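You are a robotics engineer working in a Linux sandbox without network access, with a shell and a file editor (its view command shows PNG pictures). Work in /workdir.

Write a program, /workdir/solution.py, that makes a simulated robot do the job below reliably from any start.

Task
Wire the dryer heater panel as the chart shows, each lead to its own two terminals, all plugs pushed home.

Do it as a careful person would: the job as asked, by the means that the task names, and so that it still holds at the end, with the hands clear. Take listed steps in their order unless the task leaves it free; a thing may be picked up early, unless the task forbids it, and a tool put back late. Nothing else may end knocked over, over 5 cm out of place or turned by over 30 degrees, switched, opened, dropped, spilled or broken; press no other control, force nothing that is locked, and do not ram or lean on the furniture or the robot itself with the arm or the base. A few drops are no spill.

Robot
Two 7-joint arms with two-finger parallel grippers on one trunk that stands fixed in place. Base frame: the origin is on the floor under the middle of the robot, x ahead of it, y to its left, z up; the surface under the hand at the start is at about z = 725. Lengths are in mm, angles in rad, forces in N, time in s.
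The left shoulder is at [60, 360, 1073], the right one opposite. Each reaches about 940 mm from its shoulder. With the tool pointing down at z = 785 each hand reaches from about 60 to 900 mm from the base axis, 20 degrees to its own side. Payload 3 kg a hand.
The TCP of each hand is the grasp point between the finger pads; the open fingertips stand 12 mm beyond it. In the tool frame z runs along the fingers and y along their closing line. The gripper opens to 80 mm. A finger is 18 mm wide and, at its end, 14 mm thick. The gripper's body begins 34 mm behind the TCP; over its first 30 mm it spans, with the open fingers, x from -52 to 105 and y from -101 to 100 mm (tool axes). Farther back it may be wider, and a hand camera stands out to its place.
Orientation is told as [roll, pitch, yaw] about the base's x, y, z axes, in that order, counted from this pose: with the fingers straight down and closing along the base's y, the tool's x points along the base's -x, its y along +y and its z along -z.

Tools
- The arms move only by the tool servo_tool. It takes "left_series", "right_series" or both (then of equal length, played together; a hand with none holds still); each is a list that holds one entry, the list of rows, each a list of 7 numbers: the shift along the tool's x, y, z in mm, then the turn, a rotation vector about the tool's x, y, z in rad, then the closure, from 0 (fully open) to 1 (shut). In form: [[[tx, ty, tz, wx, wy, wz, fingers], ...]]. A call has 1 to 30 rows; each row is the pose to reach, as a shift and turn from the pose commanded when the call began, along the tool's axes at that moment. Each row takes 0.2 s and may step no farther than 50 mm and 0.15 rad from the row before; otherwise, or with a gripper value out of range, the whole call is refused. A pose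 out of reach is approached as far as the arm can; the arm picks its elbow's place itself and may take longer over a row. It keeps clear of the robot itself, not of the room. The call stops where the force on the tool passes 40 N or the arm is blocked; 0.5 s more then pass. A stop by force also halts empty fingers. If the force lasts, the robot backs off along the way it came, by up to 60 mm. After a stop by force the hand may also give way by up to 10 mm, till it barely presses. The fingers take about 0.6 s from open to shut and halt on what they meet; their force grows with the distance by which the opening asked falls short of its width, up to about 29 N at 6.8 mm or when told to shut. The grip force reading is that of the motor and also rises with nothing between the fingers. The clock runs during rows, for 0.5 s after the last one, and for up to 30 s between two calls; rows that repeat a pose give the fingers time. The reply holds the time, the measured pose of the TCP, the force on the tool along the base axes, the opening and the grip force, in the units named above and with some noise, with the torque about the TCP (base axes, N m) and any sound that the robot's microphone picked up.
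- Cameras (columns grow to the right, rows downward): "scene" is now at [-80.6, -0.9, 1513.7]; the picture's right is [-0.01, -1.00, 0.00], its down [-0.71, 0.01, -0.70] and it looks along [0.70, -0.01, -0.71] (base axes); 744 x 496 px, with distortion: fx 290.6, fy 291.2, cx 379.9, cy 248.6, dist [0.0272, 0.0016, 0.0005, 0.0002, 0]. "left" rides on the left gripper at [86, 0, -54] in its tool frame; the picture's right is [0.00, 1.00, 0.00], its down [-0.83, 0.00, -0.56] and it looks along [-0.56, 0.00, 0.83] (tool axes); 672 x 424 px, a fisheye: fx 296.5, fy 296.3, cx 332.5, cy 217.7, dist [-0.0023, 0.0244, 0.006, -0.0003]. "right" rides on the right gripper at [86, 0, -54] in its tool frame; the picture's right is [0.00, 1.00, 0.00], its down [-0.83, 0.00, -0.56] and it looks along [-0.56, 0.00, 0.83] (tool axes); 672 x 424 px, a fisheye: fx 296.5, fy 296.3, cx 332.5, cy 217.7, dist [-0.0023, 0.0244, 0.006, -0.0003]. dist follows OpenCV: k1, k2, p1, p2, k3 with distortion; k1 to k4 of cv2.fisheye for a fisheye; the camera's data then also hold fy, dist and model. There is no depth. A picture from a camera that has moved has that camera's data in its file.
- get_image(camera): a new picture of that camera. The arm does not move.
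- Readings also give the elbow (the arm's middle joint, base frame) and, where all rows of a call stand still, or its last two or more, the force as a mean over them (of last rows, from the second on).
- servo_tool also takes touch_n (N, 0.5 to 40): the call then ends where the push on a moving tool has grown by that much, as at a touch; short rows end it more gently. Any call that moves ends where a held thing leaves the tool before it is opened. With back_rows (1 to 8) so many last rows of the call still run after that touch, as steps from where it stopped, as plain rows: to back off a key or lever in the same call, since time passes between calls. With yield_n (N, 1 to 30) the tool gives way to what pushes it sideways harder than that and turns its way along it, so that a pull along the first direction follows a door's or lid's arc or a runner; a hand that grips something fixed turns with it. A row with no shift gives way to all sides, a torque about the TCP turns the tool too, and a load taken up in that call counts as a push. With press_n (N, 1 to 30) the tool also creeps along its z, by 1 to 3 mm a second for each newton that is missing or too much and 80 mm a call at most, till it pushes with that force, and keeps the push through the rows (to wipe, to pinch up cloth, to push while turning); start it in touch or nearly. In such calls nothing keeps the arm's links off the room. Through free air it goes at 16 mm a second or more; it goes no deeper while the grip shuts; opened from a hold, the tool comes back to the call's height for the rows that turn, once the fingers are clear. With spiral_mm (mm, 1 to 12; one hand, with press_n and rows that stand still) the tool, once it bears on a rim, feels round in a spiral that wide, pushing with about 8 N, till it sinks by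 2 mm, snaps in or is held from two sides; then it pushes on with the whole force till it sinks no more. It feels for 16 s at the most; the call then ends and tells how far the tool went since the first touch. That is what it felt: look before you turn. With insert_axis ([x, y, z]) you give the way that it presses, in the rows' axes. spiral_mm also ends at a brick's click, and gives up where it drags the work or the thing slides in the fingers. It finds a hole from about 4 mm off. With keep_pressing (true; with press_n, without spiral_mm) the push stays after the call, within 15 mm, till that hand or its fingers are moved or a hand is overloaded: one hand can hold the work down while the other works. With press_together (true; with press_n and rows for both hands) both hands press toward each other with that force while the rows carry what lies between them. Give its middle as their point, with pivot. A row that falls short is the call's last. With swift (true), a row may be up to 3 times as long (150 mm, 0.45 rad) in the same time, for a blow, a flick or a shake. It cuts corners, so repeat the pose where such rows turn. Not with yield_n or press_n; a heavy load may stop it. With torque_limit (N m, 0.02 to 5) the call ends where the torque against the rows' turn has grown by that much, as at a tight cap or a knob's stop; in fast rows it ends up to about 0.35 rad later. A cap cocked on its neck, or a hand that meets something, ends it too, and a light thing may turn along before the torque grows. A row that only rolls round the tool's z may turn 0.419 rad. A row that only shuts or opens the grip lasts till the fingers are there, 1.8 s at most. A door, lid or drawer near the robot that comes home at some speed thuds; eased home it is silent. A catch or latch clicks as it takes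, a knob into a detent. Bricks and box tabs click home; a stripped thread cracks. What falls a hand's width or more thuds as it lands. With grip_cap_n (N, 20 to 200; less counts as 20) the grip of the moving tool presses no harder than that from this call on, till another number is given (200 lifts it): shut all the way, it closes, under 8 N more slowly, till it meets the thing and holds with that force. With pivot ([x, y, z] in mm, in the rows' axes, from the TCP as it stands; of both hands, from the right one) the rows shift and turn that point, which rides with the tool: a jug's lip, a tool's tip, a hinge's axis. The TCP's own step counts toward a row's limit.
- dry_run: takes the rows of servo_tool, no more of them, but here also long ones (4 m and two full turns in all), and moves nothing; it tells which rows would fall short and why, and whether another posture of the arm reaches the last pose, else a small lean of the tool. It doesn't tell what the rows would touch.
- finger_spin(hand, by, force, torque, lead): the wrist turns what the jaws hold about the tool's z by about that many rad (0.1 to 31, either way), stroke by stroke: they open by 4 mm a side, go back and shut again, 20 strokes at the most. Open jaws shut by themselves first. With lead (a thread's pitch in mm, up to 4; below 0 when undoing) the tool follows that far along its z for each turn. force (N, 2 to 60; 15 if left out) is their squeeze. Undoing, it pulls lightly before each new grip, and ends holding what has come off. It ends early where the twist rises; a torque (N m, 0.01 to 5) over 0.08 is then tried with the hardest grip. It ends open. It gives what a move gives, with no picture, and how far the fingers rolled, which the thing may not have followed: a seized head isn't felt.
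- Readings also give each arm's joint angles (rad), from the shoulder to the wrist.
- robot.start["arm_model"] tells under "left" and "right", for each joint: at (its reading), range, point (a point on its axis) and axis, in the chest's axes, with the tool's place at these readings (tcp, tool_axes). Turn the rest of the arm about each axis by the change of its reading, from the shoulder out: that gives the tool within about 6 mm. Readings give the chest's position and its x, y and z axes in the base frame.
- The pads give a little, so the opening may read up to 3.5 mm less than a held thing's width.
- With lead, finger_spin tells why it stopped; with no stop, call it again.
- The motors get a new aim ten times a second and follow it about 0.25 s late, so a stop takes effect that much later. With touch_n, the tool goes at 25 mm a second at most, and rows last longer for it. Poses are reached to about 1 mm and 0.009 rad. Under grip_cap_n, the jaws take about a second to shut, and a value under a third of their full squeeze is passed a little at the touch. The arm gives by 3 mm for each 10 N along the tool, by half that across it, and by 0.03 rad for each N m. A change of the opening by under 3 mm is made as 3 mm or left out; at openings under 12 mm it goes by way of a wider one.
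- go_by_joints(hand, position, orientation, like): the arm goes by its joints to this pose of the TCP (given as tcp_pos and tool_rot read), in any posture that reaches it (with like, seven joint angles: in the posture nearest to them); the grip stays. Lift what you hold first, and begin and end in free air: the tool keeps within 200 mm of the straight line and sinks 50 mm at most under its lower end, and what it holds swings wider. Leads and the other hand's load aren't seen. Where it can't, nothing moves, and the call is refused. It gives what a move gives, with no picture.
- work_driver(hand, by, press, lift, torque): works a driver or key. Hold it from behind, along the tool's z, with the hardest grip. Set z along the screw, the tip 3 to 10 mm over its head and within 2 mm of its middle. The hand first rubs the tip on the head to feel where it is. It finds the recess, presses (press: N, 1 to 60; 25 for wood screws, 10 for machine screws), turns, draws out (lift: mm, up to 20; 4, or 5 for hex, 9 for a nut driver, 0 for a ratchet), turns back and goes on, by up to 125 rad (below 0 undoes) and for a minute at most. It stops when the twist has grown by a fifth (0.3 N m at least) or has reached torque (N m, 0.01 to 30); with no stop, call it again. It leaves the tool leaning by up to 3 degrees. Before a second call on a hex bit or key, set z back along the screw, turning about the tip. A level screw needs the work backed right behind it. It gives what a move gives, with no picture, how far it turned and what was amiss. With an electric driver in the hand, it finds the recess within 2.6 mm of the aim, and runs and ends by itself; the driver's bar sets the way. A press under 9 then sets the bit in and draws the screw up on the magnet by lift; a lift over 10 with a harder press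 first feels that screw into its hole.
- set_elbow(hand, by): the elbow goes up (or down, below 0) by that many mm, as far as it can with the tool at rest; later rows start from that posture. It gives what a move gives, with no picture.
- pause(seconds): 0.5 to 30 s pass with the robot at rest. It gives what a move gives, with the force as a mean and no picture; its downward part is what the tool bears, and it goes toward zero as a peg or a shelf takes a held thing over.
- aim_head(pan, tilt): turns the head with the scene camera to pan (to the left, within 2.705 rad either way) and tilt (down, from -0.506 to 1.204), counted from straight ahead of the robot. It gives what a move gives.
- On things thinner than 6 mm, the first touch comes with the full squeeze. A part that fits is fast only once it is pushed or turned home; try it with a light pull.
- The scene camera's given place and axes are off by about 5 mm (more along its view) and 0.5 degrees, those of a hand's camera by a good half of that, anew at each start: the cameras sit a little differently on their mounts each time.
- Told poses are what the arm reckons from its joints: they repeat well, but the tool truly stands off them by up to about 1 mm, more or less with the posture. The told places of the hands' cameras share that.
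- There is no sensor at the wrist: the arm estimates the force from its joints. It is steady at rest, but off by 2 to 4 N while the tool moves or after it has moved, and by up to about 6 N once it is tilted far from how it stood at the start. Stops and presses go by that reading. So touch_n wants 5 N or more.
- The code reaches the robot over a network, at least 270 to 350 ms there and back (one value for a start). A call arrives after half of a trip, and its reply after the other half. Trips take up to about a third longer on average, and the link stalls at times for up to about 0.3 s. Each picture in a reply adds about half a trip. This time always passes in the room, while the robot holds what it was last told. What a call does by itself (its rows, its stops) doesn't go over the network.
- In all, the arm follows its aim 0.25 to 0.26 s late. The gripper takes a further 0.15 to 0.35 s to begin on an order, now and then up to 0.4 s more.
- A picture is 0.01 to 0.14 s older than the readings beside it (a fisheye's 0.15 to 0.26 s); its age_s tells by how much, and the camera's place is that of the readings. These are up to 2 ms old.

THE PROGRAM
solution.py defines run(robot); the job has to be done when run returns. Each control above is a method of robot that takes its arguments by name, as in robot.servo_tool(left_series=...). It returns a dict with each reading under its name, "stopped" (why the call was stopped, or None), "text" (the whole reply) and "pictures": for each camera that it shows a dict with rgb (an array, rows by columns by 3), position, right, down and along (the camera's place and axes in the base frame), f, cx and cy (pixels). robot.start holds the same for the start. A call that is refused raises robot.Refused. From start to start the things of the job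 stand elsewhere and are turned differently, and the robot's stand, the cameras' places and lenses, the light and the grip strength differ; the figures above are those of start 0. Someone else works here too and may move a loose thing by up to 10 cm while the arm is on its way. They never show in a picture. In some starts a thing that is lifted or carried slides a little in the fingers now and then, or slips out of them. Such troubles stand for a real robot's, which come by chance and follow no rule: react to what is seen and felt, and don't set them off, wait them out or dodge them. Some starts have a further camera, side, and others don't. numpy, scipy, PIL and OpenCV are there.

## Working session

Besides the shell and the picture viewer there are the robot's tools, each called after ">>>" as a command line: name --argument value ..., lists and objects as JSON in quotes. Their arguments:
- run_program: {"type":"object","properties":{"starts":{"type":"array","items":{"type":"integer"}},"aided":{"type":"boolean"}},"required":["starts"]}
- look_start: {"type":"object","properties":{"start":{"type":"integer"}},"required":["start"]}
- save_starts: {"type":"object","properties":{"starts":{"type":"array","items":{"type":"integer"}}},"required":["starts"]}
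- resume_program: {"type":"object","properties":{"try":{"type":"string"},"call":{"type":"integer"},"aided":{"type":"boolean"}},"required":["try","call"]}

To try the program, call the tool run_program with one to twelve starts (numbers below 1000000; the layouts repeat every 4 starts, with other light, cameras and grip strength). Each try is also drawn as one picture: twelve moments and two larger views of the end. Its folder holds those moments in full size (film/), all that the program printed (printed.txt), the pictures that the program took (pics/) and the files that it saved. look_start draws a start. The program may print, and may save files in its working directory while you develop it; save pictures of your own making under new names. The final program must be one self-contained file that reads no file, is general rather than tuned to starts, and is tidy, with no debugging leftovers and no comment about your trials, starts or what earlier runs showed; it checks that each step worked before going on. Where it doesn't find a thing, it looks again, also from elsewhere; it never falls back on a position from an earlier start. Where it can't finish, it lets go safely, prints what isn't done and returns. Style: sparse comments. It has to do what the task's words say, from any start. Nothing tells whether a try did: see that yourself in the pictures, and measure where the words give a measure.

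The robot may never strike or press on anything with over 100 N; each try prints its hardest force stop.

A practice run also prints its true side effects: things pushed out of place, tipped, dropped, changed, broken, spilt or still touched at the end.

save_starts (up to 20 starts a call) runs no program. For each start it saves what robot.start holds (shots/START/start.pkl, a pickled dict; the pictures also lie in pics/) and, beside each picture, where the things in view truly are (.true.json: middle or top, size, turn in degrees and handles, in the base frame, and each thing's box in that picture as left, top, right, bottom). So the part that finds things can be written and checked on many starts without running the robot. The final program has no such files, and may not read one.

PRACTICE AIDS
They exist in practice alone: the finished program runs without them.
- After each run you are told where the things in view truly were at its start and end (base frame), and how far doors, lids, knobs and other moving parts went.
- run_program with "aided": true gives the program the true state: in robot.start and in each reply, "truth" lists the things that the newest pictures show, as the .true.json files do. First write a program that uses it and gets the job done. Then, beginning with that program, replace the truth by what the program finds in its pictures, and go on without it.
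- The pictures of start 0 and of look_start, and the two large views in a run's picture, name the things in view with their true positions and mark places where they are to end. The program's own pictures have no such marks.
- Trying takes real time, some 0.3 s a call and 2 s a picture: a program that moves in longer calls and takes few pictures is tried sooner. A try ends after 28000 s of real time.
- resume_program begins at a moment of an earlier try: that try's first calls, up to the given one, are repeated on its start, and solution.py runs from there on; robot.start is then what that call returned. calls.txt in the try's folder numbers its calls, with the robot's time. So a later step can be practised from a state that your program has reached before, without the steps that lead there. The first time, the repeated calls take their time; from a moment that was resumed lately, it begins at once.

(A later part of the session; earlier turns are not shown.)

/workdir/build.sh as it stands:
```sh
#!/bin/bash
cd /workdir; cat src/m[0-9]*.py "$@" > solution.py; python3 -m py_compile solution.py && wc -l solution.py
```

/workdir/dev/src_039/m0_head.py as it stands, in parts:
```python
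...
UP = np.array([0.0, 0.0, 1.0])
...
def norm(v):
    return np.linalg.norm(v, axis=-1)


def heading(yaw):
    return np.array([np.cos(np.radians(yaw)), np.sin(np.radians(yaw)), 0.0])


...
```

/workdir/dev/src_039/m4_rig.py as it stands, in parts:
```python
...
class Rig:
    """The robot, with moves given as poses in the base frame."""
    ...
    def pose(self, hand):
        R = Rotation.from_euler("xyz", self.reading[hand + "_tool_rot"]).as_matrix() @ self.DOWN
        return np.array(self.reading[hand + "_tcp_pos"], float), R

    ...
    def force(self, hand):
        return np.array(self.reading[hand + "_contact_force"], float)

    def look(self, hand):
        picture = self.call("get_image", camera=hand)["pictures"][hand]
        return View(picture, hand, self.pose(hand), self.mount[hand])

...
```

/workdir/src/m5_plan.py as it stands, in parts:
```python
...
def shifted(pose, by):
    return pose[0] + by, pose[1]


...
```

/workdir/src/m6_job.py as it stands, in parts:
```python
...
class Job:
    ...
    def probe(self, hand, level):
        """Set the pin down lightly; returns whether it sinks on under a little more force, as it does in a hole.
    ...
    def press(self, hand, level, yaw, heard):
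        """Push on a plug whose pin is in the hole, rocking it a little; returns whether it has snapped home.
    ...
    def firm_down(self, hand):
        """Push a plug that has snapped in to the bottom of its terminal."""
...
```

View /workdir/dev/a.png

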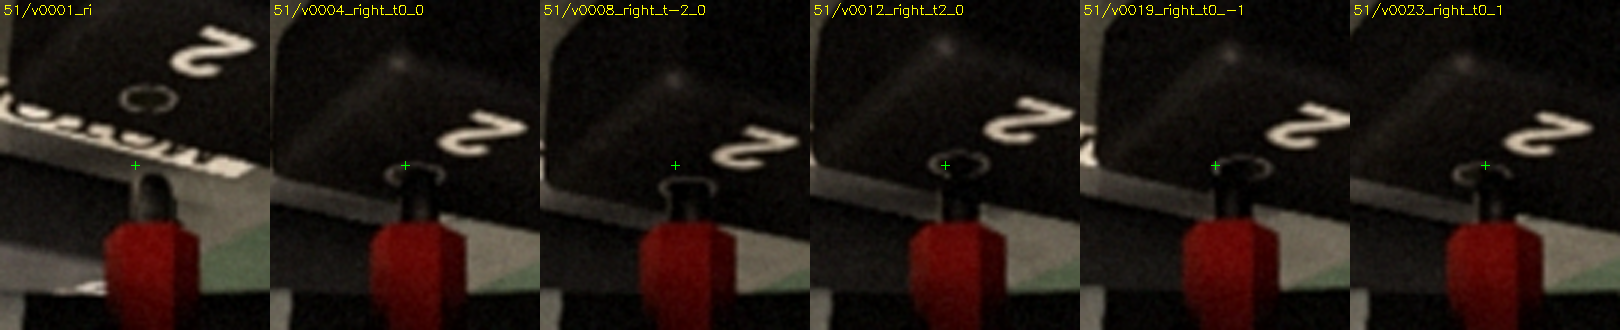

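```bash
cd /workdir; grep -E "^   \[(4[12][0-9]|5[5-7][0-9]) " runs/045_start55/log.txt | cut -c1-100; sed -n '405,416p;550,560p' runs/045_start55/calls.txt | tr '\n' ';'; cat > dev/x9.py <<'EOF'
def run(robot):
    job=Job(robot); rig=job.rig; h='left'; rig.note='red'
    p,R=rig.pose(h); yaw=0; level0=(p-UP*12,R); A=np.c_[heading(yaw),heading(yaw+90),UP]
    _n=Rig.nudge
    def nudge(self,hand,by,**o):
        _n(self,hand,by,**o); rig.look(h); T=[t for t in rig.truth if t['name']=='red plug']; q=rig.pose(h)[0]
        t=min(T,key=lambda t:norm(t['centre']-q))
        print(by@A,'->',(q-level0[0])@A,rig.force(h)@A,rig.sounds,t['centre'],t.get('tilt'))
    Rig.nudge=nudge
    level=shifted(level0,A@[-0.5,0,0]); print(job.probe(h,level),job.press(h,level,yaw,0)); job.firm_down(h)
EOF
./build.sh src/dbg.py dev/x9.py
```

```text
   [423 servo_tool t=846.9] ['stopped in row 2 (right hand): the force on the tool passed its limit 
   [570 servo_tool t=1133.8] ['stopped in row 2 (left hand): the force on the tool passed its limit 
405 820.2 s get_image;406 821.5 s servo_tool;407 822.6 s servo_tool;408 823.7 s servo_tool;409 824.7 s servo_tool;410 827.9 s servo_tool;411 831.1 s servo_tool;412 832.5 s servo_tool;413 834.0 s servo_tool;414 835.5 s servo_tool;415 836.9 s servo_tool;416 838.2 s servo_tool;550 1104.3 s get_image;551 1105.7 s servo_tool;552 1106.7 s servo_tool;553 1107.8 s servo_tool;554 1110.9 s servo_tool;555 1114.0 s servo_tool;556 1115.5 s servo_tool;557 1117.0 s servo_tool;558 1118.5 s servo_tool;559 1119.8 s servo_tool;560 1120.8 s servo_tool;1466 solution.py
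```

>>> resume_program --try "runs/045_start55" --call 550 --aided true

```text
start 55: the program ran to its end; ended at 1133 s after 24 calls; force stops 2, the hardest at 40 N; side effects: heater red lead b is still touched; picture: runs/047_start55/film.png
truly, at the start (base frame, mm): red lead middle [679.0, -275.0, 728.0]; red plug middle [545.0, -266.0, 730.0], turned -177.0 degrees; red plug middle [814.0, -281.0, 730.0], turned 172.0 degrees; orange lead middle [766.0, 412.0, 728.0]; orange plug middle [635.0, 443.0, 730.0], turned 173.0 degrees; orange plug middle [898.0, 383.0, 730.0], turned 160.0 degrees; yellow lead middle [751.0, 272.0, 728.0]; yellow plug middle [620.0, 303.0, 730.0], turned 173.0 degrees; yellow plug middle [882.0, 241.0, 730.0], turned 159.0 degrees; blue lead middle [695.0, 376.0, 728.0]; blue plug middle [572.0, 431.0, 730.0], turned 164.0 degrees; blue plug middle [819.0, 323.0, 730.0], turned 151.0 degrees; purple lead middle [735.0, -226.0, 728.0]; purple plug middle [601.0, -219.0, 730.0], turned -176.0 degrees; purple plug middle [870.0, -232.0, 730.0], turned 170.0 degrees; white lead middle [707.0, -358.0, 728.0]
truly, at the end (base frame, mm): red lead middle [707.0, 89.0, 790.0]; red plug middle [690.0, 161.0, 773.0], turned 57.0 degrees; red plug middle [691.0, 49.0, 773.0], turned 154.0 degrees; orange lead middle [766.0, 412.0, 728.0]; orange plug middle [635.0, 443.0, 730.0], turned 173.0 degrees; yellow lead middle [751.0, 272.0, 728.0]; yellow plug middle [620.0, 303.0, 730.0], turned 173.0 degrees; yellow plug middle [882.0, 241.0, 730.0], turned 159.0 degrees; blue lead middle [743.0, -41.0, 826.0]; blue plug middle [690.0, -101.0, 772.0], turned -54.0 degrees; blue plug middle [790.0, 11.0, 772.0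], turned -103.0 degrees; purple lead middle [793.0, 97.0, 841.0]; purple plug middle [790.0, 48.0, 773.0], turned 78.0 degrees; purple plug middle [790.0, 160.0, 772.0], turned 76.0 degrees; white lead middle [744.0, 174.0, 830.0]; white plug middle [690.0, 199.0, 772.0], turned 4.0 degrees
[-0.1  0.4 -3. ] -> [-0.4 -0.3 -5. ] [ 0.8 -1.8  6.4] [] [692.0, 49.0, 777.0] 5
[-0.1  0.3 -3. ] -> [-0.4 -0.3 -5. ] [-1.5  0.2 12.4] [] [692.0, 49.0, 777.0] 5
[-0.1  0.3 -3. ] -> [-0.5 -0.3 -5.5] [-2.9  1.  16.9] [] [692.0, 49.0, 777.0] 5
[ 0.   0.3 -1.6] -> [-0.3 -0.2 -5.6] [-2.8 -0.4 18.5] [] [691.0, 49.0, 776.0] 5
[-0.2  0.2 -1. ] -> [-0.3 -0.2 -5.9] [-3.6  0.1 20.4] [] [691.0, 49.0, 776.0] 5
[ 1.3  0.2 -0.2] -> [-0.3 -0.3 -5.9] [-6.3  0.9 21.4] [] [692.0, 49.0, 776.0] 5
[1.3 0.3 0.2] -> [-0.3 -0.1 -9.4] [-7.1 -0.2 15.8] ['snap'] [691.0, 49.0, 773.0] 5
True True
[ 0.   0.  -2.1] -> [-0.3 -0.1 -9.4] [-7.1 -1.4 17.7] ['snap'] [691.0, 49.0, 773.0] 5
[ 0.   0.  -1.3] -> [-0.3 -0.1 -9.5] [-7.8 -0.8 20.9] ['snap'] [691.0, 49.0, 773.0] 5
[-2.  -1.7 10.6] -> [-0.3 -0.1 -9.4] [ 2.2 -3.4  0.6] ['snap'] [691.0, 49.0, 773.0] 5
```

```bash
cd /workdir; ls; ls src dev | head -100; cat build.sh; wc -l src/*
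```

```text
__pycache__
build.sh
dev
pics
runs
shots
solution.py
src
start0
dev:
a.png
b.png
base.py
cal0.pkl
cal1.pkl
cal13.pkl
cal14.pkl
cal18.pkl
cal2.pkl
cal3.pkl
cal4.pkl
cal5.pkl
cal6.pkl
cal7.pkl
cal9.pkl
cam.py
e1.py
e2.py
e3.py
e4.py
e5.py
e6.py
e7.py
e8.py
env.py
env2.py
geo.py
kin.py
lg.sh
m3c_new.py
m5_old.py
m6_old.py
mont.py
show.py
src_039
st.py
st2.py
start0.py
sub.py
sv.py
t1.py
t10.py
t11.py
t12.py
t13.py
t14.py
t15.py
t16.py
t17.py
t18.py
t19.py
t2.py
t20.py
t21.py
t22.py
t3.py
t4.py
t5.py
t6.py
t7.py
t8.py
t9.py
x1.py
x10.py
x2.py
x3.py
x4.py
x5.py
x6.py
x7.py
x8.py
x9.py

src:
dbg.py
m0_head.py
m1_arm.py
m2_cam.py
m3a_panel.py
m3b_leads.py
m3c_plug.py
m3d_chart.py
m4_rig.py
m5_plan.py
m6_job.py
#!/bin/bash
cd /workdir; cat src/m[0-9]*.py "$@" > solution.py; python3 -m py_compile solution.py && wc -l solution.py
   38 src/dbg.py
   66 src/m0_head.py
   98 src/m1_arm.py
   57 src/m2_cam.py
  140 src/m3a_panel.py
   94 src/m3b_leads.py
  111 src/m3c_plug.py
   57 src/m3d_chart.py
  134 src/m4_rig.py
  131 src/m5_plan.py
  530 src/m6_job.py
 1456 total
```

```bash
cd /workdir; cat src/m0_head.py src/m1_arm.py src/m2_cam.py src/m3a_panel.py
```

```text
"""Wire the heater panel as its chart shows.

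Each lead is lifted by one end. Each hand in turn takes the plug that hangs
down, so that both plugs end up pin down in the fingers; then the two are
pushed into their terminals one after the other.
"""
import functools
import itertools
import re

import cv2
import numpy as np
from scipy import ndimage, optimize, sparse
from scipy.sparse import csgraph
from scipy.spatial import cKDTree
from scipy.spatial.transform import Rotation

HANDS = ("left", "right")
SIDE = {"left": 1, "right": -1}
OTHER = {"left": "right", "right": "left"}
UP = np.array([0.0, 0.0, 1.0])
TABLE_Z = 725.0


class Trouble(Exception):
    """A step did not work out."""


# ---------------------------------------------------------------- geometry

def unit(v):
    v = np.asarray(v, float)
    return v / (np.linalg.norm(v, axis=-1, keepdims=True) + 1e-12)


def norm(v):
    return np.linalg.norm(v, axis=-1)


def heading(yaw):
    return np.array([np.cos(np.radians(yaw)), np.sin(np.radians(yaw)), 0.0])


def bearing(v):
    return float(np.degrees(np.arctan2(v[1], v[0])))


def turn(vector):
    return cv2.Rodrigues(np.asarray(vector, float))[0]


def turn_vector(R):
    return Rotation.from_matrix(R).as_rotvec()


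def attitude(yaw, pitch=90.0):
    """Tool axes with the fingers `pitch` degrees below level and the camera behind them."""
    ahead, s, c = heading(yaw), np.sin(np.radians(pitch)), np.cos(np.radians(pitch))
    x, z = -UP * c - ahead * s, ahead * c - UP * s
    return np.column_stack([x, np.cross(z, x), z])


def between(a, b, share):
    return a[0] + (b[0] - a[0]) * share, a[1] @ turn(turn_vector(a[1].T @ b[1]) * share)


class Arm:
    """Kinematics of one arm."""

    REST = np.array([0.1, 0.5, 0.2, 1.9, 0.0, 1.0, -0.6])
    EASE = np.array([0.7, 0.2, 0.7, 0.1, 0.25, 0.5, 0.03])

    def __init__(self, start, hand):
        model = start["arm_model"][hand]
        axes, origin = np.array(start["chest axes"]).T, np.array(start["chest position"])
        self.at = np.array(model["at"])
        self.low, self.high = np.array(model["range"]).T
        self.points = np.array(model["point"]) @ axes.T + origin
        self.axes = unit(model["axis"]) @ axes.T
        self.tcp = axes @ np.array(model["tcp"]) + origin
        self.R = Rotation.from_matrix(axes @ np.array(model["tool_axes"]).T).as_matrix()
        self.cross = np.array([np.cross(np.eye(3), a) for a in self.axes])

    def forward(self, q):
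        angle = (q - self.at)[:, None, None]
        turns = np.eye(3) + np.sin(angle) * self.cross + (1 - np.cos(angle)) * self.cross @ self.cross
        R, shift, points, axes = np.eye(3), np.zeros(3), np.zeros((7, 3)), np.zeros((7, 3))
        for i in range(7):
            points[i], axes[i] = R @ self.points[i] + shift, R @ self.axes[i]
            R = R @ turns[i]
            shift = points[i] - R @ self.points[i]
        return R @ self.tcp + shift, R @ self.R, points, axes

    def solve(self, p, R):
        """An easy posture that reaches the pose, or None."""
        q, low, high = self.REST.copy(), self.low + 0.35, self.high - 0.35
        low[3] = 0.6
        for i in range(60):
            tcp, now, points, axes = self.forward(q)
            error = np.r_[(p - tcp) / 300, cv2.Rodrigues(R @ now.T)[0].ravel()]
            J = np.r_[np.cross(axes, tcp - points).T / 300, axes.T]
            over, weight = q - np.clip(q, low, high), min(1e5, 30 * 2.0 ** i)
            damping = self.EASE + 20 * (over != 0) + 0.5 + 0.05 * weight * norm(error)
            step = np.linalg.solve(weight * J.T @ J + np.diag(damping),
                                   weight * J.T @ error - self.EASE * (q - self.REST) - 20 * over)
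            size = np.abs(step).max() + 1e-12
            q = np.clip(q + step * min(1, 0.4 / size), self.low + 0.03, self.high - 0.03)
            if i > 12 and size < 2e-3:
                break
        return q if norm(error) < 2e-3 else None

    def strain(self, p, R):
        """How near to its limits the arm is in this pose; inf if out of reach."""
        q = self.solve(p, R)
        if q is None:
            return np.inf
        room = np.minimum(q - self.low, self.high - q)
        room[3] = min(room[3], q[3] - 0.45)
        return float(np.sum(np.maximum(0, 0.45 - room) ** 2) * 10 + 0.1 * self.EASE @ (q - self.REST) ** 2)

    def within_reach(self, p, R):
        """The pose, drawn in toward the robot as far as is needed to reach it with ease."""
        for back in range(0, 200, 15):
            q = self.solve(p - [back, 0, 0], R)
            if q is not None and q[3] > 0.65:
                return p - [back, 0, 0], R
        return p, R

    def links(self, p, R):
        """Points along the forearm and the wrist in this pose."""
        q = self.solve(p, R)
        points = self.forward(self.REST if q is None else q)[2]
        corners = np.array([points[3], points[4], p - R[:, 2] * 207, points[6]])
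        return np.linspace(corners[:-1], corners[1:], 8).reshape(-1, 3)


def hull(gap):
    """The gripper as boxes (low corner, high corner) in the tool frame."""
    tip, root = gap / 2 + 14, gap / 2 + 27
    return np.array([[[-9, -tip, -5], [9, tip, 12]], [[-10, -root, -34], [10, root, -5]],
                     [[-21, -101, -100], [21, 101, -34]], [[-52, -16, -81], [-21, 16, -42]],
                     [[72, -15, -79], [100, 15, -46]], [[21, -15, -100], [107, 15, -62]],
                     [[-46, -46, -290], [46, 46, -100]]], float)


def clearance(pose, points, gap=12.0):
    """Signed distance of each point from the gripper."""
    boxes, local = hull(gap), ((points - pose[0]) @ pose[1])[:, None]
    out = np.maximum(boxes[:, 0] - local, local - boxes[:, 1])
    return (norm(np.maximum(out, 0)) + np.minimum(out.max(-1), 0)).min(-1)


def skin(pose, gap=12.0):
    """Points on the edges of the gripper's boxes."""
    shares = np.array([s for s in itertools.product(np.linspace(0, 1, 5), repeat=3)
                       if sum(v in (0, 1) for v in s) >= 2])
    boxes = hull(gap)[:, None]
    return (boxes[:, :, 0] + shares * (boxes[:, :, 1] - boxes[:, :, 0])).reshape(-1, 3) @ pose[1].T + pose[0]


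def hands_apart(a, b):
    return min(clearance(a, skin(b)).min(), clearance(b, skin(a)).min())


# ------------------------------------------------------------------ cameras

CAMERA_AT = np.array([86.0, 0.0, -54.0])
CAMERA_ALONG = unit([-0.56, 0.0, 0.83])


def viewpoint(target, yaw, pitch, distance):
    R = attitude(yaw, pitch)
    return np.asarray(target, float) - R @ (CAMERA_AT + CAMERA_ALONG * distance), R


class View:
    """One picture of a hand's fisheye camera."""

    def __init__(self, picture, hand, pose, mount=np.zeros(6)):
        self.hand, self.pose, self.rgb = hand, pose, np.ascontiguousarray(picture["rgb"])
        self.told_p = np.array(picture["position"], float)
        self.told_R = Rotation.from_matrix(np.c_[picture["right"], picture["down"], picture["along"]]).as_matrix()
        self.focal = np.array([picture["f"], picture.get("fy", picture["f"])])
        self.centre = np.array([picture["cx"], picture["cy"]])
        self.lens = np.r_[picture["dist"][3::-1], 1.0]
        self.ground = None  # the same picture without the thing that is looked for, if there is one
        self.remount(mount)

    def remount(self, mount):
        """Correct the camera's told place by a shift and a turn in its own axes."""
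        self.p, self.R = self.told_p + self.told_R @ mount[:3], self.told_R @ turn(mount[3:])

    def project(self, points):
        v = (np.asarray(points, float) - self.p) @ self.R
        r = np.hypot(v[..., 0], v[..., 1]) + 1e-9
        angle = np.arctan2(r, v[..., 2])
        return v[..., :2] * (angle * np.polyval(self.lens, angle ** 2) / r)[..., None] * self.focal + self.centre

    def ray(self, pixels):
        m = (np.asarray(pixels, float) - self.centre) / self.focal
        angle = r = norm(m) + 1e-9
        for _ in range(10):
            angle = r / np.polyval(self.lens, angle ** 2)
        return np.concatenate([m * (np.sin(angle) / r)[..., None], np.cos(angle)[..., None]], -1) @ self.R.T

    def on_level(self, pixels, z):
        ray = self.ray(pixels)
        return self.p + ray * ((z - self.p[2]) / ray[..., 2])[..., None]

    def sees(self, points):
        """Whether the points are in the picture and clear of the open gripper."""
        u, v = np.moveaxis((self.project(points) - self.centre) / self.focal, -1, 0)
        fingers = (v > 0.2) & (np.abs(u) > 0.3)
        return (np.hypot(u, v) < 1.08) & (v > -0.69) & (v < 0.5) & ~fingers

    def sample(self, points, image=None):
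        """The picture's values at a grid of points in space."""
        pixels = self.project(points).astype(np.float32)
        return cv2.remap(self.rgb if image is None else image, pixels, None, cv2.INTER_LINEAR)


# -------------------------------------------------------------------- panel

PLATE_Z, BLOCK_Z = 737.0, 761.5
TERMINALS = np.array([[x, y, 0] for x in (-50, 50) for y in (169, 131, 19, -19, -131, -169)], float)
PALE = (2, 3, 8, 9)


def level_grid(origin, yaw, half, pitch):
    """Points of a level patch: rows run along the heading, columns to its left."""
    a, b = (np.arange(-round(h / pitch), round(h / pitch) + 1) * pitch for h in half)
    return origin + a[:, None, None] * heading(yaw) + b[None, :, None] * heading(yaw + 90)


def peak(score):
    """Row and column of the highest score, between pixels."""
    at = np.array(np.unravel_index(np.argmax(score), score.shape))
    fine = at.astype(float)
    for axis, step in enumerate(np.eye(2, dtype=int)):
        if 0 < at[axis] < score.shape[axis] - 1:
            low, mid, high = (score[tuple(at + k * step)] for k in (-1, 0, 1))
            fine[axis] += 0.5 * (high - low) / (2 * mid - low - high + 1e-12)
    return fine


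class Panel:
    def __init__(self, centre, yaw):
        self.centre, self.yaw = np.asarray(centre, float), yaw
        self.R = turn(UP * np.radians(yaw))
        self.sockets = self.centre + TERMINALS @ self.R.T

    def distance(self, points, inset=0):
        """Distance from the base plate, seen from above."""
        local = (np.asarray(points) - self.centre) @ self.R
        return norm(np.maximum(np.abs(local[..., :2] + [10, 0]) - [100, 220] + inset, 0))


def find_panel(views):
    """Rough place of the panel, from its pattern of dark and pale blocks."""
    best, pitch = (0, None), 3.0
    middles = (TERMINALS[::2, :2] + TERMINALS[1::2, :2]) / 2 - [9, 0]
    for yaw in np.arange(-40, 41, 2.0):
        grid = level_grid(np.array([740, 0, BLOCK_Z]), yaw, (280, 480), pitch)
        contrast = []
        for view in views:
            shade = np.log(view.sample(grid).mean(-1).astype(np.float32) + 25)
            step = cv2.blur(shade, (21, 9)) - cv2.blur(shade, (41, 25))
            contrast.append(np.where(view.sees(grid), step, np.nan))
        seen = np.isfinite(contrast).sum(0)
        contrast = np.nansum(contrast, 0) / np.maximum(seen, 1)
        score = sum(np.tanh(ndimage.shift(contrast, -m / pitch, order=1) * (2 if 2 * i in PALE else -1.2))
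                    for i, m in enumerate(middles))
        if score.max() > best[0]:
            best = score.max(), Panel(grid[np.unravel_index(score.argmax(), score.shape)], yaw)
    return best[1]


def hole_scores(view, grid, pitch, pale):
    """How much each point of the grid looks like the middle of a terminal's hole."""
    reach = round(6.5 / pitch)
    r = np.hypot(*np.mgrid[-reach:reach + 1, -reach:reach + 1]) * pitch
    shape = np.clip(r - 2.4, 0, 1) if pale else np.exp(-(r - 3.6) ** 2 / 1.2) - 0.35 * (r < 2.8)
    patch = np.pad(view.sample(grid).mean(-1).astype(np.float32), reach, "edge")
    return cv2.matchTemplate(patch, shape.astype(np.float32), cv2.TM_CCOEFF_NORMED)


def match_terminals(view, rough):
    """The panel's place to a millimetre or two, from its pattern of holes."""
    pitch, best = 0.7, (0, None)
    grid = level_grid(rough.centre, rough.yaw, (130, 230), pitch)
    maps = [ndimage.maximum_filter(hole_scores(view, grid, pitch, pale) * view.sees(grid), 4) for pale in (0, 1)]
    middle, reach = np.array(grid.shape[:2]) // 2, 48
    for yaw in np.arange(-9, 9.1, 0.5):
        spots = np.round(middle + (TERMINALS @ turn(UP * np.radians(yaw)).T)[:, :2] / pitch).astype(int)
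        score = sum(maps[i in PALE][r - reach:r + reach + 1, c - reach:c + reach + 1] ** 2
                    for i, (r, c) in enumerate(spots))
        if score.max() > best[0]:
            at = np.round(middle + peak(cv2.blur(score, (3, 3))) - reach).astype(int)
            best = score.max(), Panel(grid[tuple(at)], rough.yaw + yaw)
    return best[1] if best[0] > 3.2 else None


def sight_holes(view, panel, reach):
    """(terminal, pixel) of each hole that the view shows well, within `reach` of where it is expected."""
    pitch, scores = 0.25, {}
    for i, socket in enumerate(panel.sockets):
        sight = view.p - socket
        if view.sees(socket) and sight[2] > 0.4 * norm(sight) and norm(sight) ** 2 / sight[2] < 520:
            grid = level_grid(socket, 0, (reach + 7,) * 2, pitch)
            scores[i] = hole_scores(view, grid, pitch, i in PALE)[28:-28, 28:-28]
    if not scores:
        return []
    common = peak(sum(cv2.blur(ndimage.maximum_filter(s, 15), (7, 7)) ** 2 for s in scores.values()))
    found, cells = [], np.moveaxis(np.indices((round(2 * reach / pitch) + 1,) * 2), 0, -1)
    for i, score in scores.items():
        score = np.where(norm(cells - common) * pitch < 4.5, score, 0)
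        at = peak(score)
        if score.max() > 0.6 and norm(at - common) * pitch < 4:
            found.append((i, view.project(panel.sockets[i] + np.r_[at * pitch - reach, 0])))
    return found


def calibrate(views, panel):
    """Fit the panel's place and the true mounts of both cameras to the holes seen."""
    prior = np.tile([1 / 3, 1 / 3, 1 / 7, 150, 150, 150], 2)
    x = np.r_[panel.centre, panel.yaw, np.zeros(12 + 3 * len(views))]

    def apply(x):
        mounts = dict(zip(HANDS, x[4:16].reshape(2, 6)))
        for view in views:
            view.remount(mounts[view.hand])
        return Panel(x[:3], x[3]), mounts

    def errors(x):
        sockets, slack = apply(x)[0].sockets, x[16:].reshape(-1, 3)
        misses = [(view.project(sockets[i] + s) - pixel) / 0.4
                  for view, holes, s in zip(views, sightings, slack) for i, pixel in holes]
        return np.r_[np.ravel(misses), x[4:16] * prior, x[16:] / 0.4, (x[2] - BLOCK_Z) / 3]

    for reach in (20, 3):
        sightings = [sight_holes(view, apply(x)[0], reach) for view in views]
        if any(sum(len(s) for v, s in zip(views, sightings) if v.hand == h) < 12 for h in HANDS):
            raise Trouble("too few terminals seen")
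        x = optimize.least_squares(errors, x, loss="soft_l1", f_scale=2.0, x_scale="jac").x
    calibrate.info = (x, errors(x), sightings)
    return apply(x)


def panel_shift(views, panel, near):
    """How far the terminals around a point stand from where the views expect them."""
    holes = [(view, panel.sockets[i], pixel) for view in views for i, pixel in sight_holes(view, panel, 6)
             if norm(panel.sockets[i] - near) < 120]

    def errors(shift):
        misses = [(view.project(socket + shift) - pixel) / (0.5 + norm(socket - near) / 100)
                  for view, socket, pixel in holes]
        return np.r_[np.ravel(misses), shift / 1.2]

    return optimize.least_squares(errors, np.zeros(3), loss="soft_l1", f_scale=2.0).x
```

```bash
cd /workdir; cat src/m3b_leads.py src/m3c_plug.py src/m3d_chart.py src/m4_rig.py
```

```text
# -------------------------------------------------------------------- leads

HUES = {"red": (-14, 9), "orange": (9, 30), "yellow": (30, 62), "blue": (-155, -108), "purple": (-108, -55)}
COLOURS = (*HUES, "white")
CORD = 230.0


def colour_strength(ratio, colour, palest=0.7):
    """How strongly a picture, divided by the colour of its ground, shows this colour."""
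    r, g, b = np.moveaxis(ratio, -1, 0)
    high, low = ratio.max(-1), ratio.min(-1)
    if colour == "white":
        return np.maximum(low - 1, 0) * (low > 0.72 * high)
    hue = np.degrees(np.arctan2(np.sqrt(3) * (g - b), 2 * r - g - b))
    return (high - low) * ((hue > HUES[colour][0]) & (hue <= HUES[colour][1]) & (low < palest * high))


def colour_mask(ratio, colour):
    strength = colour_strength(ratio, colour)
    return strength > np.maximum(0.4, 0.45 * ndimage.maximum_filter(strength, 7))


class Lead:
    """A lead as it lies: its middle line, from end to end, and its width along it."""

    STEP = 3.0

    def __init__(self, points):
        near = cKDTree(points).sparse_distance_matrix(cKDTree(points), 14, output_type="coo_matrix").tocsr()
        end = np.argmax(csgraph.dijkstra(near, indices=0))
        bins = (csgraph.dijkstra(near, indices=end) / self.STEP).astype(int)
        count = np.bincount(bins)
        filled, steps = np.flatnonzero(count), np.arange(len(count))
        self.line = np.column_stack([np.interp(steps, filled, np.bincount(bins, c)[filled] / count[filled])
                                     for c in points.T])
        self.width, self.points, self.bins = count / self.STEP, points, bins
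        self.length = len(count) * self.STEP

    def holds(self):
        """Places to take it by: (point, yaw toward the far end, distance from the near plug)."""
        found, last = [], len(self.line) - 1
        for order in (np.arange(last + 1), np.arange(last, -1, -1)):
            bulk = np.convolve(self.width[order[:14]], np.ones(8) / 8, "valid")
            first = int(np.argmax(bulk))
            if not 8 < bulk[first] < 18:
                continue
            body = self.points[np.isin(self.bins, order[first:first + 8])].mean(0)
            whole = self.points[np.isin(self.bins, order[first:first + 14])]
            along = np.linalg.svd(whole - whole.mean(0), full_matrices=False)[2][0]
            found.append((body, bearing(along * np.sign(along @ (whole.mean(0) - body))), 0.0))
            for i in range(first + 16, min(first + 32, last - 3), 2):
                if 1 < self.width[order[i - 3:i + 4]].min():
                    along = self.line[order[i + 3]] - self.line[order[i - 3]]
                    found.append((self.line[order[i]], bearing(along), (i - first - 4) * self.STEP))
        return found


class TableTop:
    """A view laid flat on the table, a millimetre to the pixel."""

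    def __init__(self, view, panel, middle, half):
        self.grid = level_grid(np.r_[middle[:2], TABLE_Z + 3], 0, half, 1.0)
        flat = view.sample(self.grid)
        rough = cv2.medianBlur(flat[::2, ::2].copy(), 25)
        ground = cv2.resize(rough, flat.shape[1::-1]).astype(np.float32) + 2
        self.ratio = (flat + np.float32(2)) / ground
        self.seen = view.sees(self.grid)
        rays = (self.grid - view.p) / (view.p[2] - TABLE_Z - 3)
        self.bare = np.all([panel.distance(view.p + rays * (view.p[2] - z), inset) > 0
                            for z, inset in ((TABLE_Z, 0), (PLATE_Z, -1), (BLOCK_Z, [5, 27]))], 0)

    def lead(self, colour, shortest=110):
        mask = colour_mask(self.ratio, colour) & self.seen & (self.bare | (colour != "white"))
        _, labels, stats, _ = cv2.connectedComponentsWithStats(mask.astype(np.uint8))
        mask &= (stats[:, cv2.CC_STAT_AREA] > (60 if colour == "white" else 14))[labels]
        points = self.grid[mask][:, :2]
        if not 100 < len(points) < 15000:
            return None
        pairs = cKDTree(points).query_pairs(13.9, output_type="ndarray")
        links = sparse.coo_matrix((np.ones(len(pairs)), pairs.T), (len(points),) * 2)
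        groups = csgraph.connected_components(links, directed=False)[1]
        leads = [Lead(points[groups == g]) for g in np.flatnonzero(np.bincount(groups) > 250)]
        leads = [lead for lead in leads if shortest < lead.length < 380
                 and np.percentile(lead.width, 35) < 8 and lead.holds()]
        return max(leads, key=lambda lead: lead.length, default=None)

    def clutter(self, lead):
        """Points on the table that are taken by something else than this lead."""
        taken = np.any([colour_mask(self.ratio, c) for c in COLOURS], 0) & self.seen & self.bare
        points = self.grid[cv2.blur(taken.astype(np.float32), (3, 3)) > 0.6][:, :2]
        own = np.r_[lead.points, *(a + np.outer([3, 6, 9], unit(a - b)) for a, b in lead.line[[[0, 8], [-1, -9]]])]
        return np.insert(points[cKDTree(own).query(points)[0] > 3.5], 2, TABLE_Z + 3, 1)


# -------------------------------------------------------------------- plugs

PIN, NOSE = 9.0, 21.0
PROFILE = ([-21, -12.01, -12, 12, 21, 40], [2.3, 2.3, 5.8, 5.8, 2.4, 1.6])


class Silhouette:
    """How much each point near a guess looks, in one view, like the middle of a plug with this axis."""

    def __init__(self, view, guess, axis, half, pitch):
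        self.eye, self.guess, self.pitch = view.p, guess, pitch
        self.sight = unit(guess - view.p)
        across = unit(np.cross(axis, self.sight))
        self.axes = np.c_[np.cross(self.sight, across), across]
        rows, columns = np.arange(-24, 28, pitch), np.arange(-13, 13.01, pitch)
        heights = np.arange(-21, 40, 0.5)[:, None]
        depth = (rows - heights * (axis @ self.axes[:, 0])) / max(abs(axis @ self.sight), 0.1)
        spread = np.interp(heights, *PROFILE) ** 2 - depth ** 2
        pin, body = (np.sqrt(np.maximum(spread[part], 0)).max(0)[:, None] for part in (slice(18), slice(18, None)))
        pin, body = (np.clip((r - np.abs(columns)) / pitch + 0.5, 0, 1) * (r > 0) for r in (pin, body))
        shape = cv2.blur(np.float32(np.maximum(0.6 * pin, body)), (3, 3))

        self.margin = round(half / pitch)
        a, b = (v[0] + pitch * np.arange(-self.margin, len(v) + self.margin) for v in (rows, columns))
        grid = guess + np.stack(np.meshgrid(a, b, indexing="ij"), -1) @ self.axes.T
        patch, skip = view.sample(grid), round(1.6 / pitch)
        if view.ground is None:
            ground = cv2.resize(cv2.medianBlur(patch[::skip, ::skip].copy(), 25), patch.shape[1::-1])
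        else:
            ground = view.sample(grid, view.ground)
        ratio = (patch + np.float32(6)) / (ground + np.float32(6))
        shade = np.log(ratio).mean(-1)
        contrast = np.hypot(norm(np.log(ratio) - shade[..., None]), 0.6 * shade)
        self.scores = np.max([cv2.matchTemplate(np.tanh(gain * contrast), shape, cv2.TM_CCOEFF_NORMED)
                              for gain in (2.0, 5.0)], 0)
        self.tint = ratio[np.hypot(a[:, None] * 0.6, b) < 4].mean(0)

    def score(self, points):
        rays = points - self.eye
        onto = self.eye - self.guess + rays * (norm(self.guess - self.eye) / (rays @ self.sight))[:, None]
        return ndimage.map_coordinates(self.scores, (onto @ self.axes).T / self.pitch + self.margin, order=2)


class Hanging:
    """The plug that hangs near a guess: its middle, its axis toward the cord, and its colour.

    The first view is from the side and serves for the axis alone, as the plug may still sway in it.
    """

    def __init__(self, views, guess):
        self.views = views
        tilts = [np.radians([a, b]) for a in (-50, -25, 0, 25, 50) for b in (-25, 0, 25)]
        _, self.middle, tilt = max((self.fit(guess, tilt, 55, 1.0, 55, 37) for tilt in tilts), key=price)
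        for step in np.radians([12, 12, 8, 5, 3, 2]):
            tilts = tilt + step * np.array([[0, 0], [1, 0], [-1, 0], [0, 1], [0, -1]])
            _, self.middle, tilt = max((self.fit(self.middle, tilt, 10, 0.4, 4, 17) for tilt in tilts), key=price)
        self.views = views[1:]
        self.middle = self.fit(self.middle, tilt, 10, 0.4, 3, 31)[1]
        self.axis = turn(np.r_[tilt, 0]) @ UP

    def fit(self, guess, tilt, half, pitch, reach, count):
        outlines = [Silhouette(view, guess, turn(np.r_[tilt, 0]) @ UP, half, pitch) for view in self.views]
        steps = np.linspace(-reach, reach, count)
        points = guess + np.stack(np.meshgrid(steps, steps, steps), -1).reshape(-1, 3)
        scores = np.array([outline.score(points) for outline in outlines])
        best = scores.mean(0).argmax()
        self.found = scores[:, best].mean() > 0.55 and (scores.max(1) - scores[:, best]).mean() < 0.1
        self.scores = scores[:, best]
        self.colour = colour_of([outline.tint for outline in outlines])
        return scores[:, best].mean() - 0.05 * tilt @ tilt, points[best], tilt


def drift(before, after, point):
    """How far a plug at this point has moved on the level, between two views from one place above it."""
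    plug, around = before.sample(level_grid(point, 0, (10, 18), 0.5)), after.sample(level_grid(point, 0, (20, 58), 0.5))
    score = cv2.matchTemplate(around, plug, cv2.TM_CCOEFF_NORMED)
    return np.r_[peak(score) * 0.5 - [10, 40], 0] * (score.max() > 0.4)


def finger_offset(view):
    """How far to the left of the TCP the camera sees the middle between the shut fingers."""
    across, along = np.meshgrid(np.arange(-34, 34.01, 0.2), np.arange(-22, 13, 0.5))
    face = view.pose[0] + np.stack([np.full_like(along, 9), across, along], -1) @ view.pose[1].T
    shade = cv2.GaussianBlur(np.log(view.sample(face).mean(-1).astype(np.float32) + 15), (0, 0), 1.5)
    edges = np.abs(np.gradient(shade, axis=1))
    edges = np.tanh(edges / edges.mean() / 2)
    return (peak(cv2.matchTemplate(edges, edges[:, -51:49:-1].copy(), cv2.TM_CCOEFF_NORMED))[1] - 50) * 0.1


def colour_of(tints):
    """The colour that all views agree on, or None."""
    named = {max(COLOURS, key=lambda c: colour_strength(tint, c)) if np.ptp(tint) > 0.4 * tint.max() else None
             for tint in tints}
    return named.pop() if len(named) == 1 else None


def seated(views, panel, terminal, colour):
    """Whether a plug of this colour stands in the terminal and hides its hole."""
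    socket, holes, bodies = panel.sockets[terminal], [], []
    for view in views:
        table = view.sample(level_grid(panel.centre + panel.R @ [-150, 0, -36], panel.yaw, (20, 200), 4))
        ground = np.median(table.reshape(-1, 3), 0) + 2
        across = np.outer([-2, 0, 2], unit(np.cross(UP, socket - view.p)))
        body = view.sample(socket + np.arange(2, 20, 2)[:, None, None] * UP + across) + 2.0
        bodies.append(np.median(colour_strength(body / ground, colour)))
        scores = hole_scores(view, level_grid(socket, 0, (8.5, 8.5), 0.25), 0.25, terminal in PALE)
        holes.append(scores[28:-28, 28:-28].max())
    seated.info = holes, bodies
    return max(bodies) > 0.25 and max(holes) < 0.72


# -------------------------------------------------------------------- chart

def drawn_line(ratio, colour):
    """Middles of the two discs that the longest thin line of this colour joins, or None."""
    mask = np.uint8(colour_strength(ratio, colour, 0.8) > 0.15)
    swatches = cv2.morphologyEx(mask, cv2.MORPH_OPEN, np.ones((12, 12)))
    mask[cv2.dilate(swatches, np.ones((9, 9))) > 0] = 0
    found = cv2.HoughLinesP(mask, 1, np.pi / 180, 30, minLineLength=40, maxLineGap=16)
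    if found is None:
        return None
    ends = max(found.reshape(-1, 2, 2).astype(float), key=lambda e: norm(e[1] - e[0]))
    points, along = np.argwhere(mask)[:, ::-1], unit(ends[1] - ends[0])
    local = (points - ends.mean(0)) @ np.c_[along, [-along[1], along[0]]]
    points = points[(np.abs(local[:, 1]) < 8) & (np.abs(local[:, 0]) < norm(ends[1] - ends[0]) / 2 + 25)]
    middle = points.mean(0)
    along = np.linalg.svd(points - middle, full_matrices=False)[2][0]
    return middle + np.outer(np.percentile((points - middle) @ along, [1, 99]) + [-14, 14], along)


def number_ends(ends):
    """The terminal at each end of the diagram's lines; None unless one reading clearly fits best."""
    pattern, fits = -TERMINALS[:, 1::-1] * [1, 1.13], {}
    flat, (a, b) = pattern @ [1, 1j], ends[[np.argmin(ends[:, 0]), np.argmax(ends[:, 0])]] @ [1, 1j]
    for i, j in itertools.permutations(range(12), 2):
        factor = (b - a) / (flat[j] - flat[i])
        if 0.6 < abs(factor) < 1.4 and abs(np.angle(factor)) < 0.4:
            drawn = (a + factor * (flat - flat[i])).view(float).reshape(12, 2)
            terminals = optimize.linear_sum_assignment(norm(ends[:, None] - drawn) ** 2)[1]
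            warp = cv2.findHomography(pattern[terminals], ends)[0]
            if warp is not None:
                exact = cv2.perspectiveTransform(pattern[None, terminals], warp)[0]
                fit = norm(exact - ends).max() + norm(drawn[terminals] - ends).max() / 10
                fits[tuple(terminals.tolist())] = min(fit, fits.get(tuple(terminals.tolist()), fit))
    ranked = sorted(fits, key=fits.get)
    number_ends.info = [fits[r] for r in ranked[:2]]
    clear = ranked and fits[ranked[0]] < 6 and all(fits[other] > fits[ranked[0]] + 2 for other in ranked[1:])
    return list(ranked[0]) if clear else None


def read_chart(view, middle):
    """The two terminals of each colour, from the chart's diagram of the panel; None if unclear.

    The white line has no hue, so white gets the two terminals that are left.
    """
    rows, columns = np.arange(230, -230, -1)[:, None, None], np.arange(380, -380, -1)[None, :, None]
    flat = view.sample(middle + rows * np.array([0.5, 0, 0.866]) + columns * heading(90))
    paper = ndimage.grey_closing(cv2.blur(flat, (3, 3)), (25, 25, 1)) + np.float32(1)
    white = ndimage.minimum_filter(paper.min(-1), 35)
    ratio = np.where((white > 0.55 * np.percentile(white, 97))[..., None], flat / paper, 1)
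    lines = [drawn_line(ratio, colour) for colour in HUES]
    terminals = all(line is not None for line in lines) and number_ends(np.concatenate(lines))
    if not terminals:
        return None
    terminals += set(range(12)).difference(terminals)
    return {colour: tuple(sorted(terminals[2 * k:2 * k + 2])) for k, colour in enumerate(COLOURS)}


# ------------------------------------------------------------------- motion

class Rig:
    """The robot, with moves given as poses in the base frame."""

    DOWN = np.diag([-1.0, 1.0, -1.0])

    def __init__(self, robot):
        self.robot, self.reading = robot, robot.start
        self.arms = {h: Arm(robot.start, h) for h in HANDS}
        self.opening = {h: 80.0 for h in HANDS}
        self.mount = {h: np.zeros(6) for h in HANDS}
        self.aim = {h: self.pose(h) for h in HANDS}
        self.sounds = []

    def call(self, name, **arguments):
        reply = getattr(self.robot, name)(**arguments)
        if "left_tcp_pos" in reply:
            self.reading = reply
        self.sounds += re.findall(r"snap|pop", " ".join(re.findall(r"heard.*", reply["text"])))
        return reply

    def pose(self, hand):
        R = Rotation.from_euler("xyz", self.reading[hand + "_tool_rot"]).as_matrix() @ self.DOWN
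        return np.array(self.reading[hand + "_tcp_pos"], float), R

    def gap(self, hand):
        return self.reading[hand + "_finger_gap"]

    def force(self, hand):
        return np.array(self.reading[hand + "_contact_force"], float)

    def look(self, hand):
        picture = self.call("get_image", camera=hand)["pictures"][hand]
        return View(picture, hand, self.pose(hand), self.mount[hand])

    def wait(self, seconds):
        self.call("pause", seconds=seconds)

    def origin(self, hand):
        """The pose that rows count from: the last aim where a load holds the hand off it."""
        return self.aim[hand] if norm(self.aim[hand][0] - self.pose(hand)[0]) > 2.5 else self.pose(hand)

    def play(self, tracks, **options):
        series = {}
        for hand, track in tracks.items():
            p0, R0 = self.origin(hand)
            closure = 1 - self.opening[hand] / 80
            series[hand + "_series"] = [[np.r_[R0.T @ (p - p0), turn_vector(R0.T @ R), closure].tolist()
                                         for p, R in track]]
        reply = self.call("servo_tool", **series, **options)
        short = "out of reach" in reply["text"] and any(self.miss(h, tracks[h][-1]) > 3 for h in tracks)
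        stopped = reply["stopped"] or ("it fell short" if short else None)
        for hand, track in tracks.items():
            self.aim[hand] = self.pose(hand) if stopped else track[-1]
        return stopped

    def move(self, paths, step=30.0, **options):
        """Lead one or both hands through equally many poses; returns why it stopped, if it did."""
        tracks, last = {h: [] for h in paths}, {h: self.origin(h) for h in paths}
        for goals in zip(*paths.values()):
            goals = dict(zip(paths, goals))
            rows = max(max(norm(goals[h][0] - last[h][0]) / step,
                           norm(turn_vector(last[h][1].T @ goals[h][1])) / 0.11) for h in paths)
            for share in np.linspace(0, 1, int(rows) + 2)[1:]:
                for h in paths:
                    tracks[h].append(between(last[h], goals[h], share))
            last = goals
        for first in range(0, len(tracks[next(iter(paths))]), 30):
            part = {h: track[first:first + 30] for h, track in tracks.items()}
            stopped = self.play(part, **options)
            if stopped:
                return stopped
        return None

    def miss(self, hand, pose):
        p, R = self.pose(hand)
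        return norm(p - pose[0]) + 60 * norm(turn_vector(R.T @ pose[1]))

    def go(self, hand, *poses, **options):
        stopped = self.move({hand: poses}, **options)
        if stopped:
            raise Trouble(f"the {hand} hand was stopped: {stopped}")

    def go_both(self, paths, **options):
        stopped = self.move(paths, **options)
        if stopped:
            raise Trouble(f"the hands were stopped: {stopped}")

    def nudge(self, hand, by, **options):
        self.move({hand: [shifted(self.origin(hand), by)]}, step=1.5, **options)

    def ease_off(self, hand, rise=0.0):
        """Stop pressing on what the hand has met."""
        self.nudge(hand, self.pose(hand)[0] - self.aim[hand][0] + UP * rise)

    def settle(self, hand, pose):
        for _ in range(3):
            if norm(self.pose(hand)[0] - pose[0]) < 0.45:
                break
            self.go(hand, pose)

    def swing(self, hand, pose):
        """Go by the joints, which also brings the arm into an easy posture."""
        posture = self.arms[hand].solve(*pose)
        if posture is None:
            raise Trouble(f"a pose is out of the {hand} hand's reach")
        angles = Rotation.from_matrix(pose[1] @ self.DOWN).as_euler("xyz")
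        try:
            self.call("go_by_joints", hand=hand, position=pose[0].tolist(), orientation=angles.tolist(),
                      like=posture.tolist())
            self.aim[hand] = self.pose(hand)
        except self.robot.Refused:
            self.go(hand, pose)
        if self.miss(hand, pose) > 10:
            raise Trouble(f"the {hand} hand did not arrive")

    def lower_elbow(self, hand, height):
        excess = self.reading[hand + "_elbow"][2] - height
        if excess > 8:
            self.call("set_elbow", hand=hand, by=-excess)

    def fingers(self, hand, opening):
        self.opening[hand] = opening
        if self.play({hand: [self.origin(hand)]}):
            self.play({hand: [self.origin(hand)]})
        for _ in range(3):
            gap = self.gap(hand)
            if abs(gap - opening) < 2 or (opening == 0 and gap < 14):
                break
            self.wait(0.5)
        return self.gap(hand)
```

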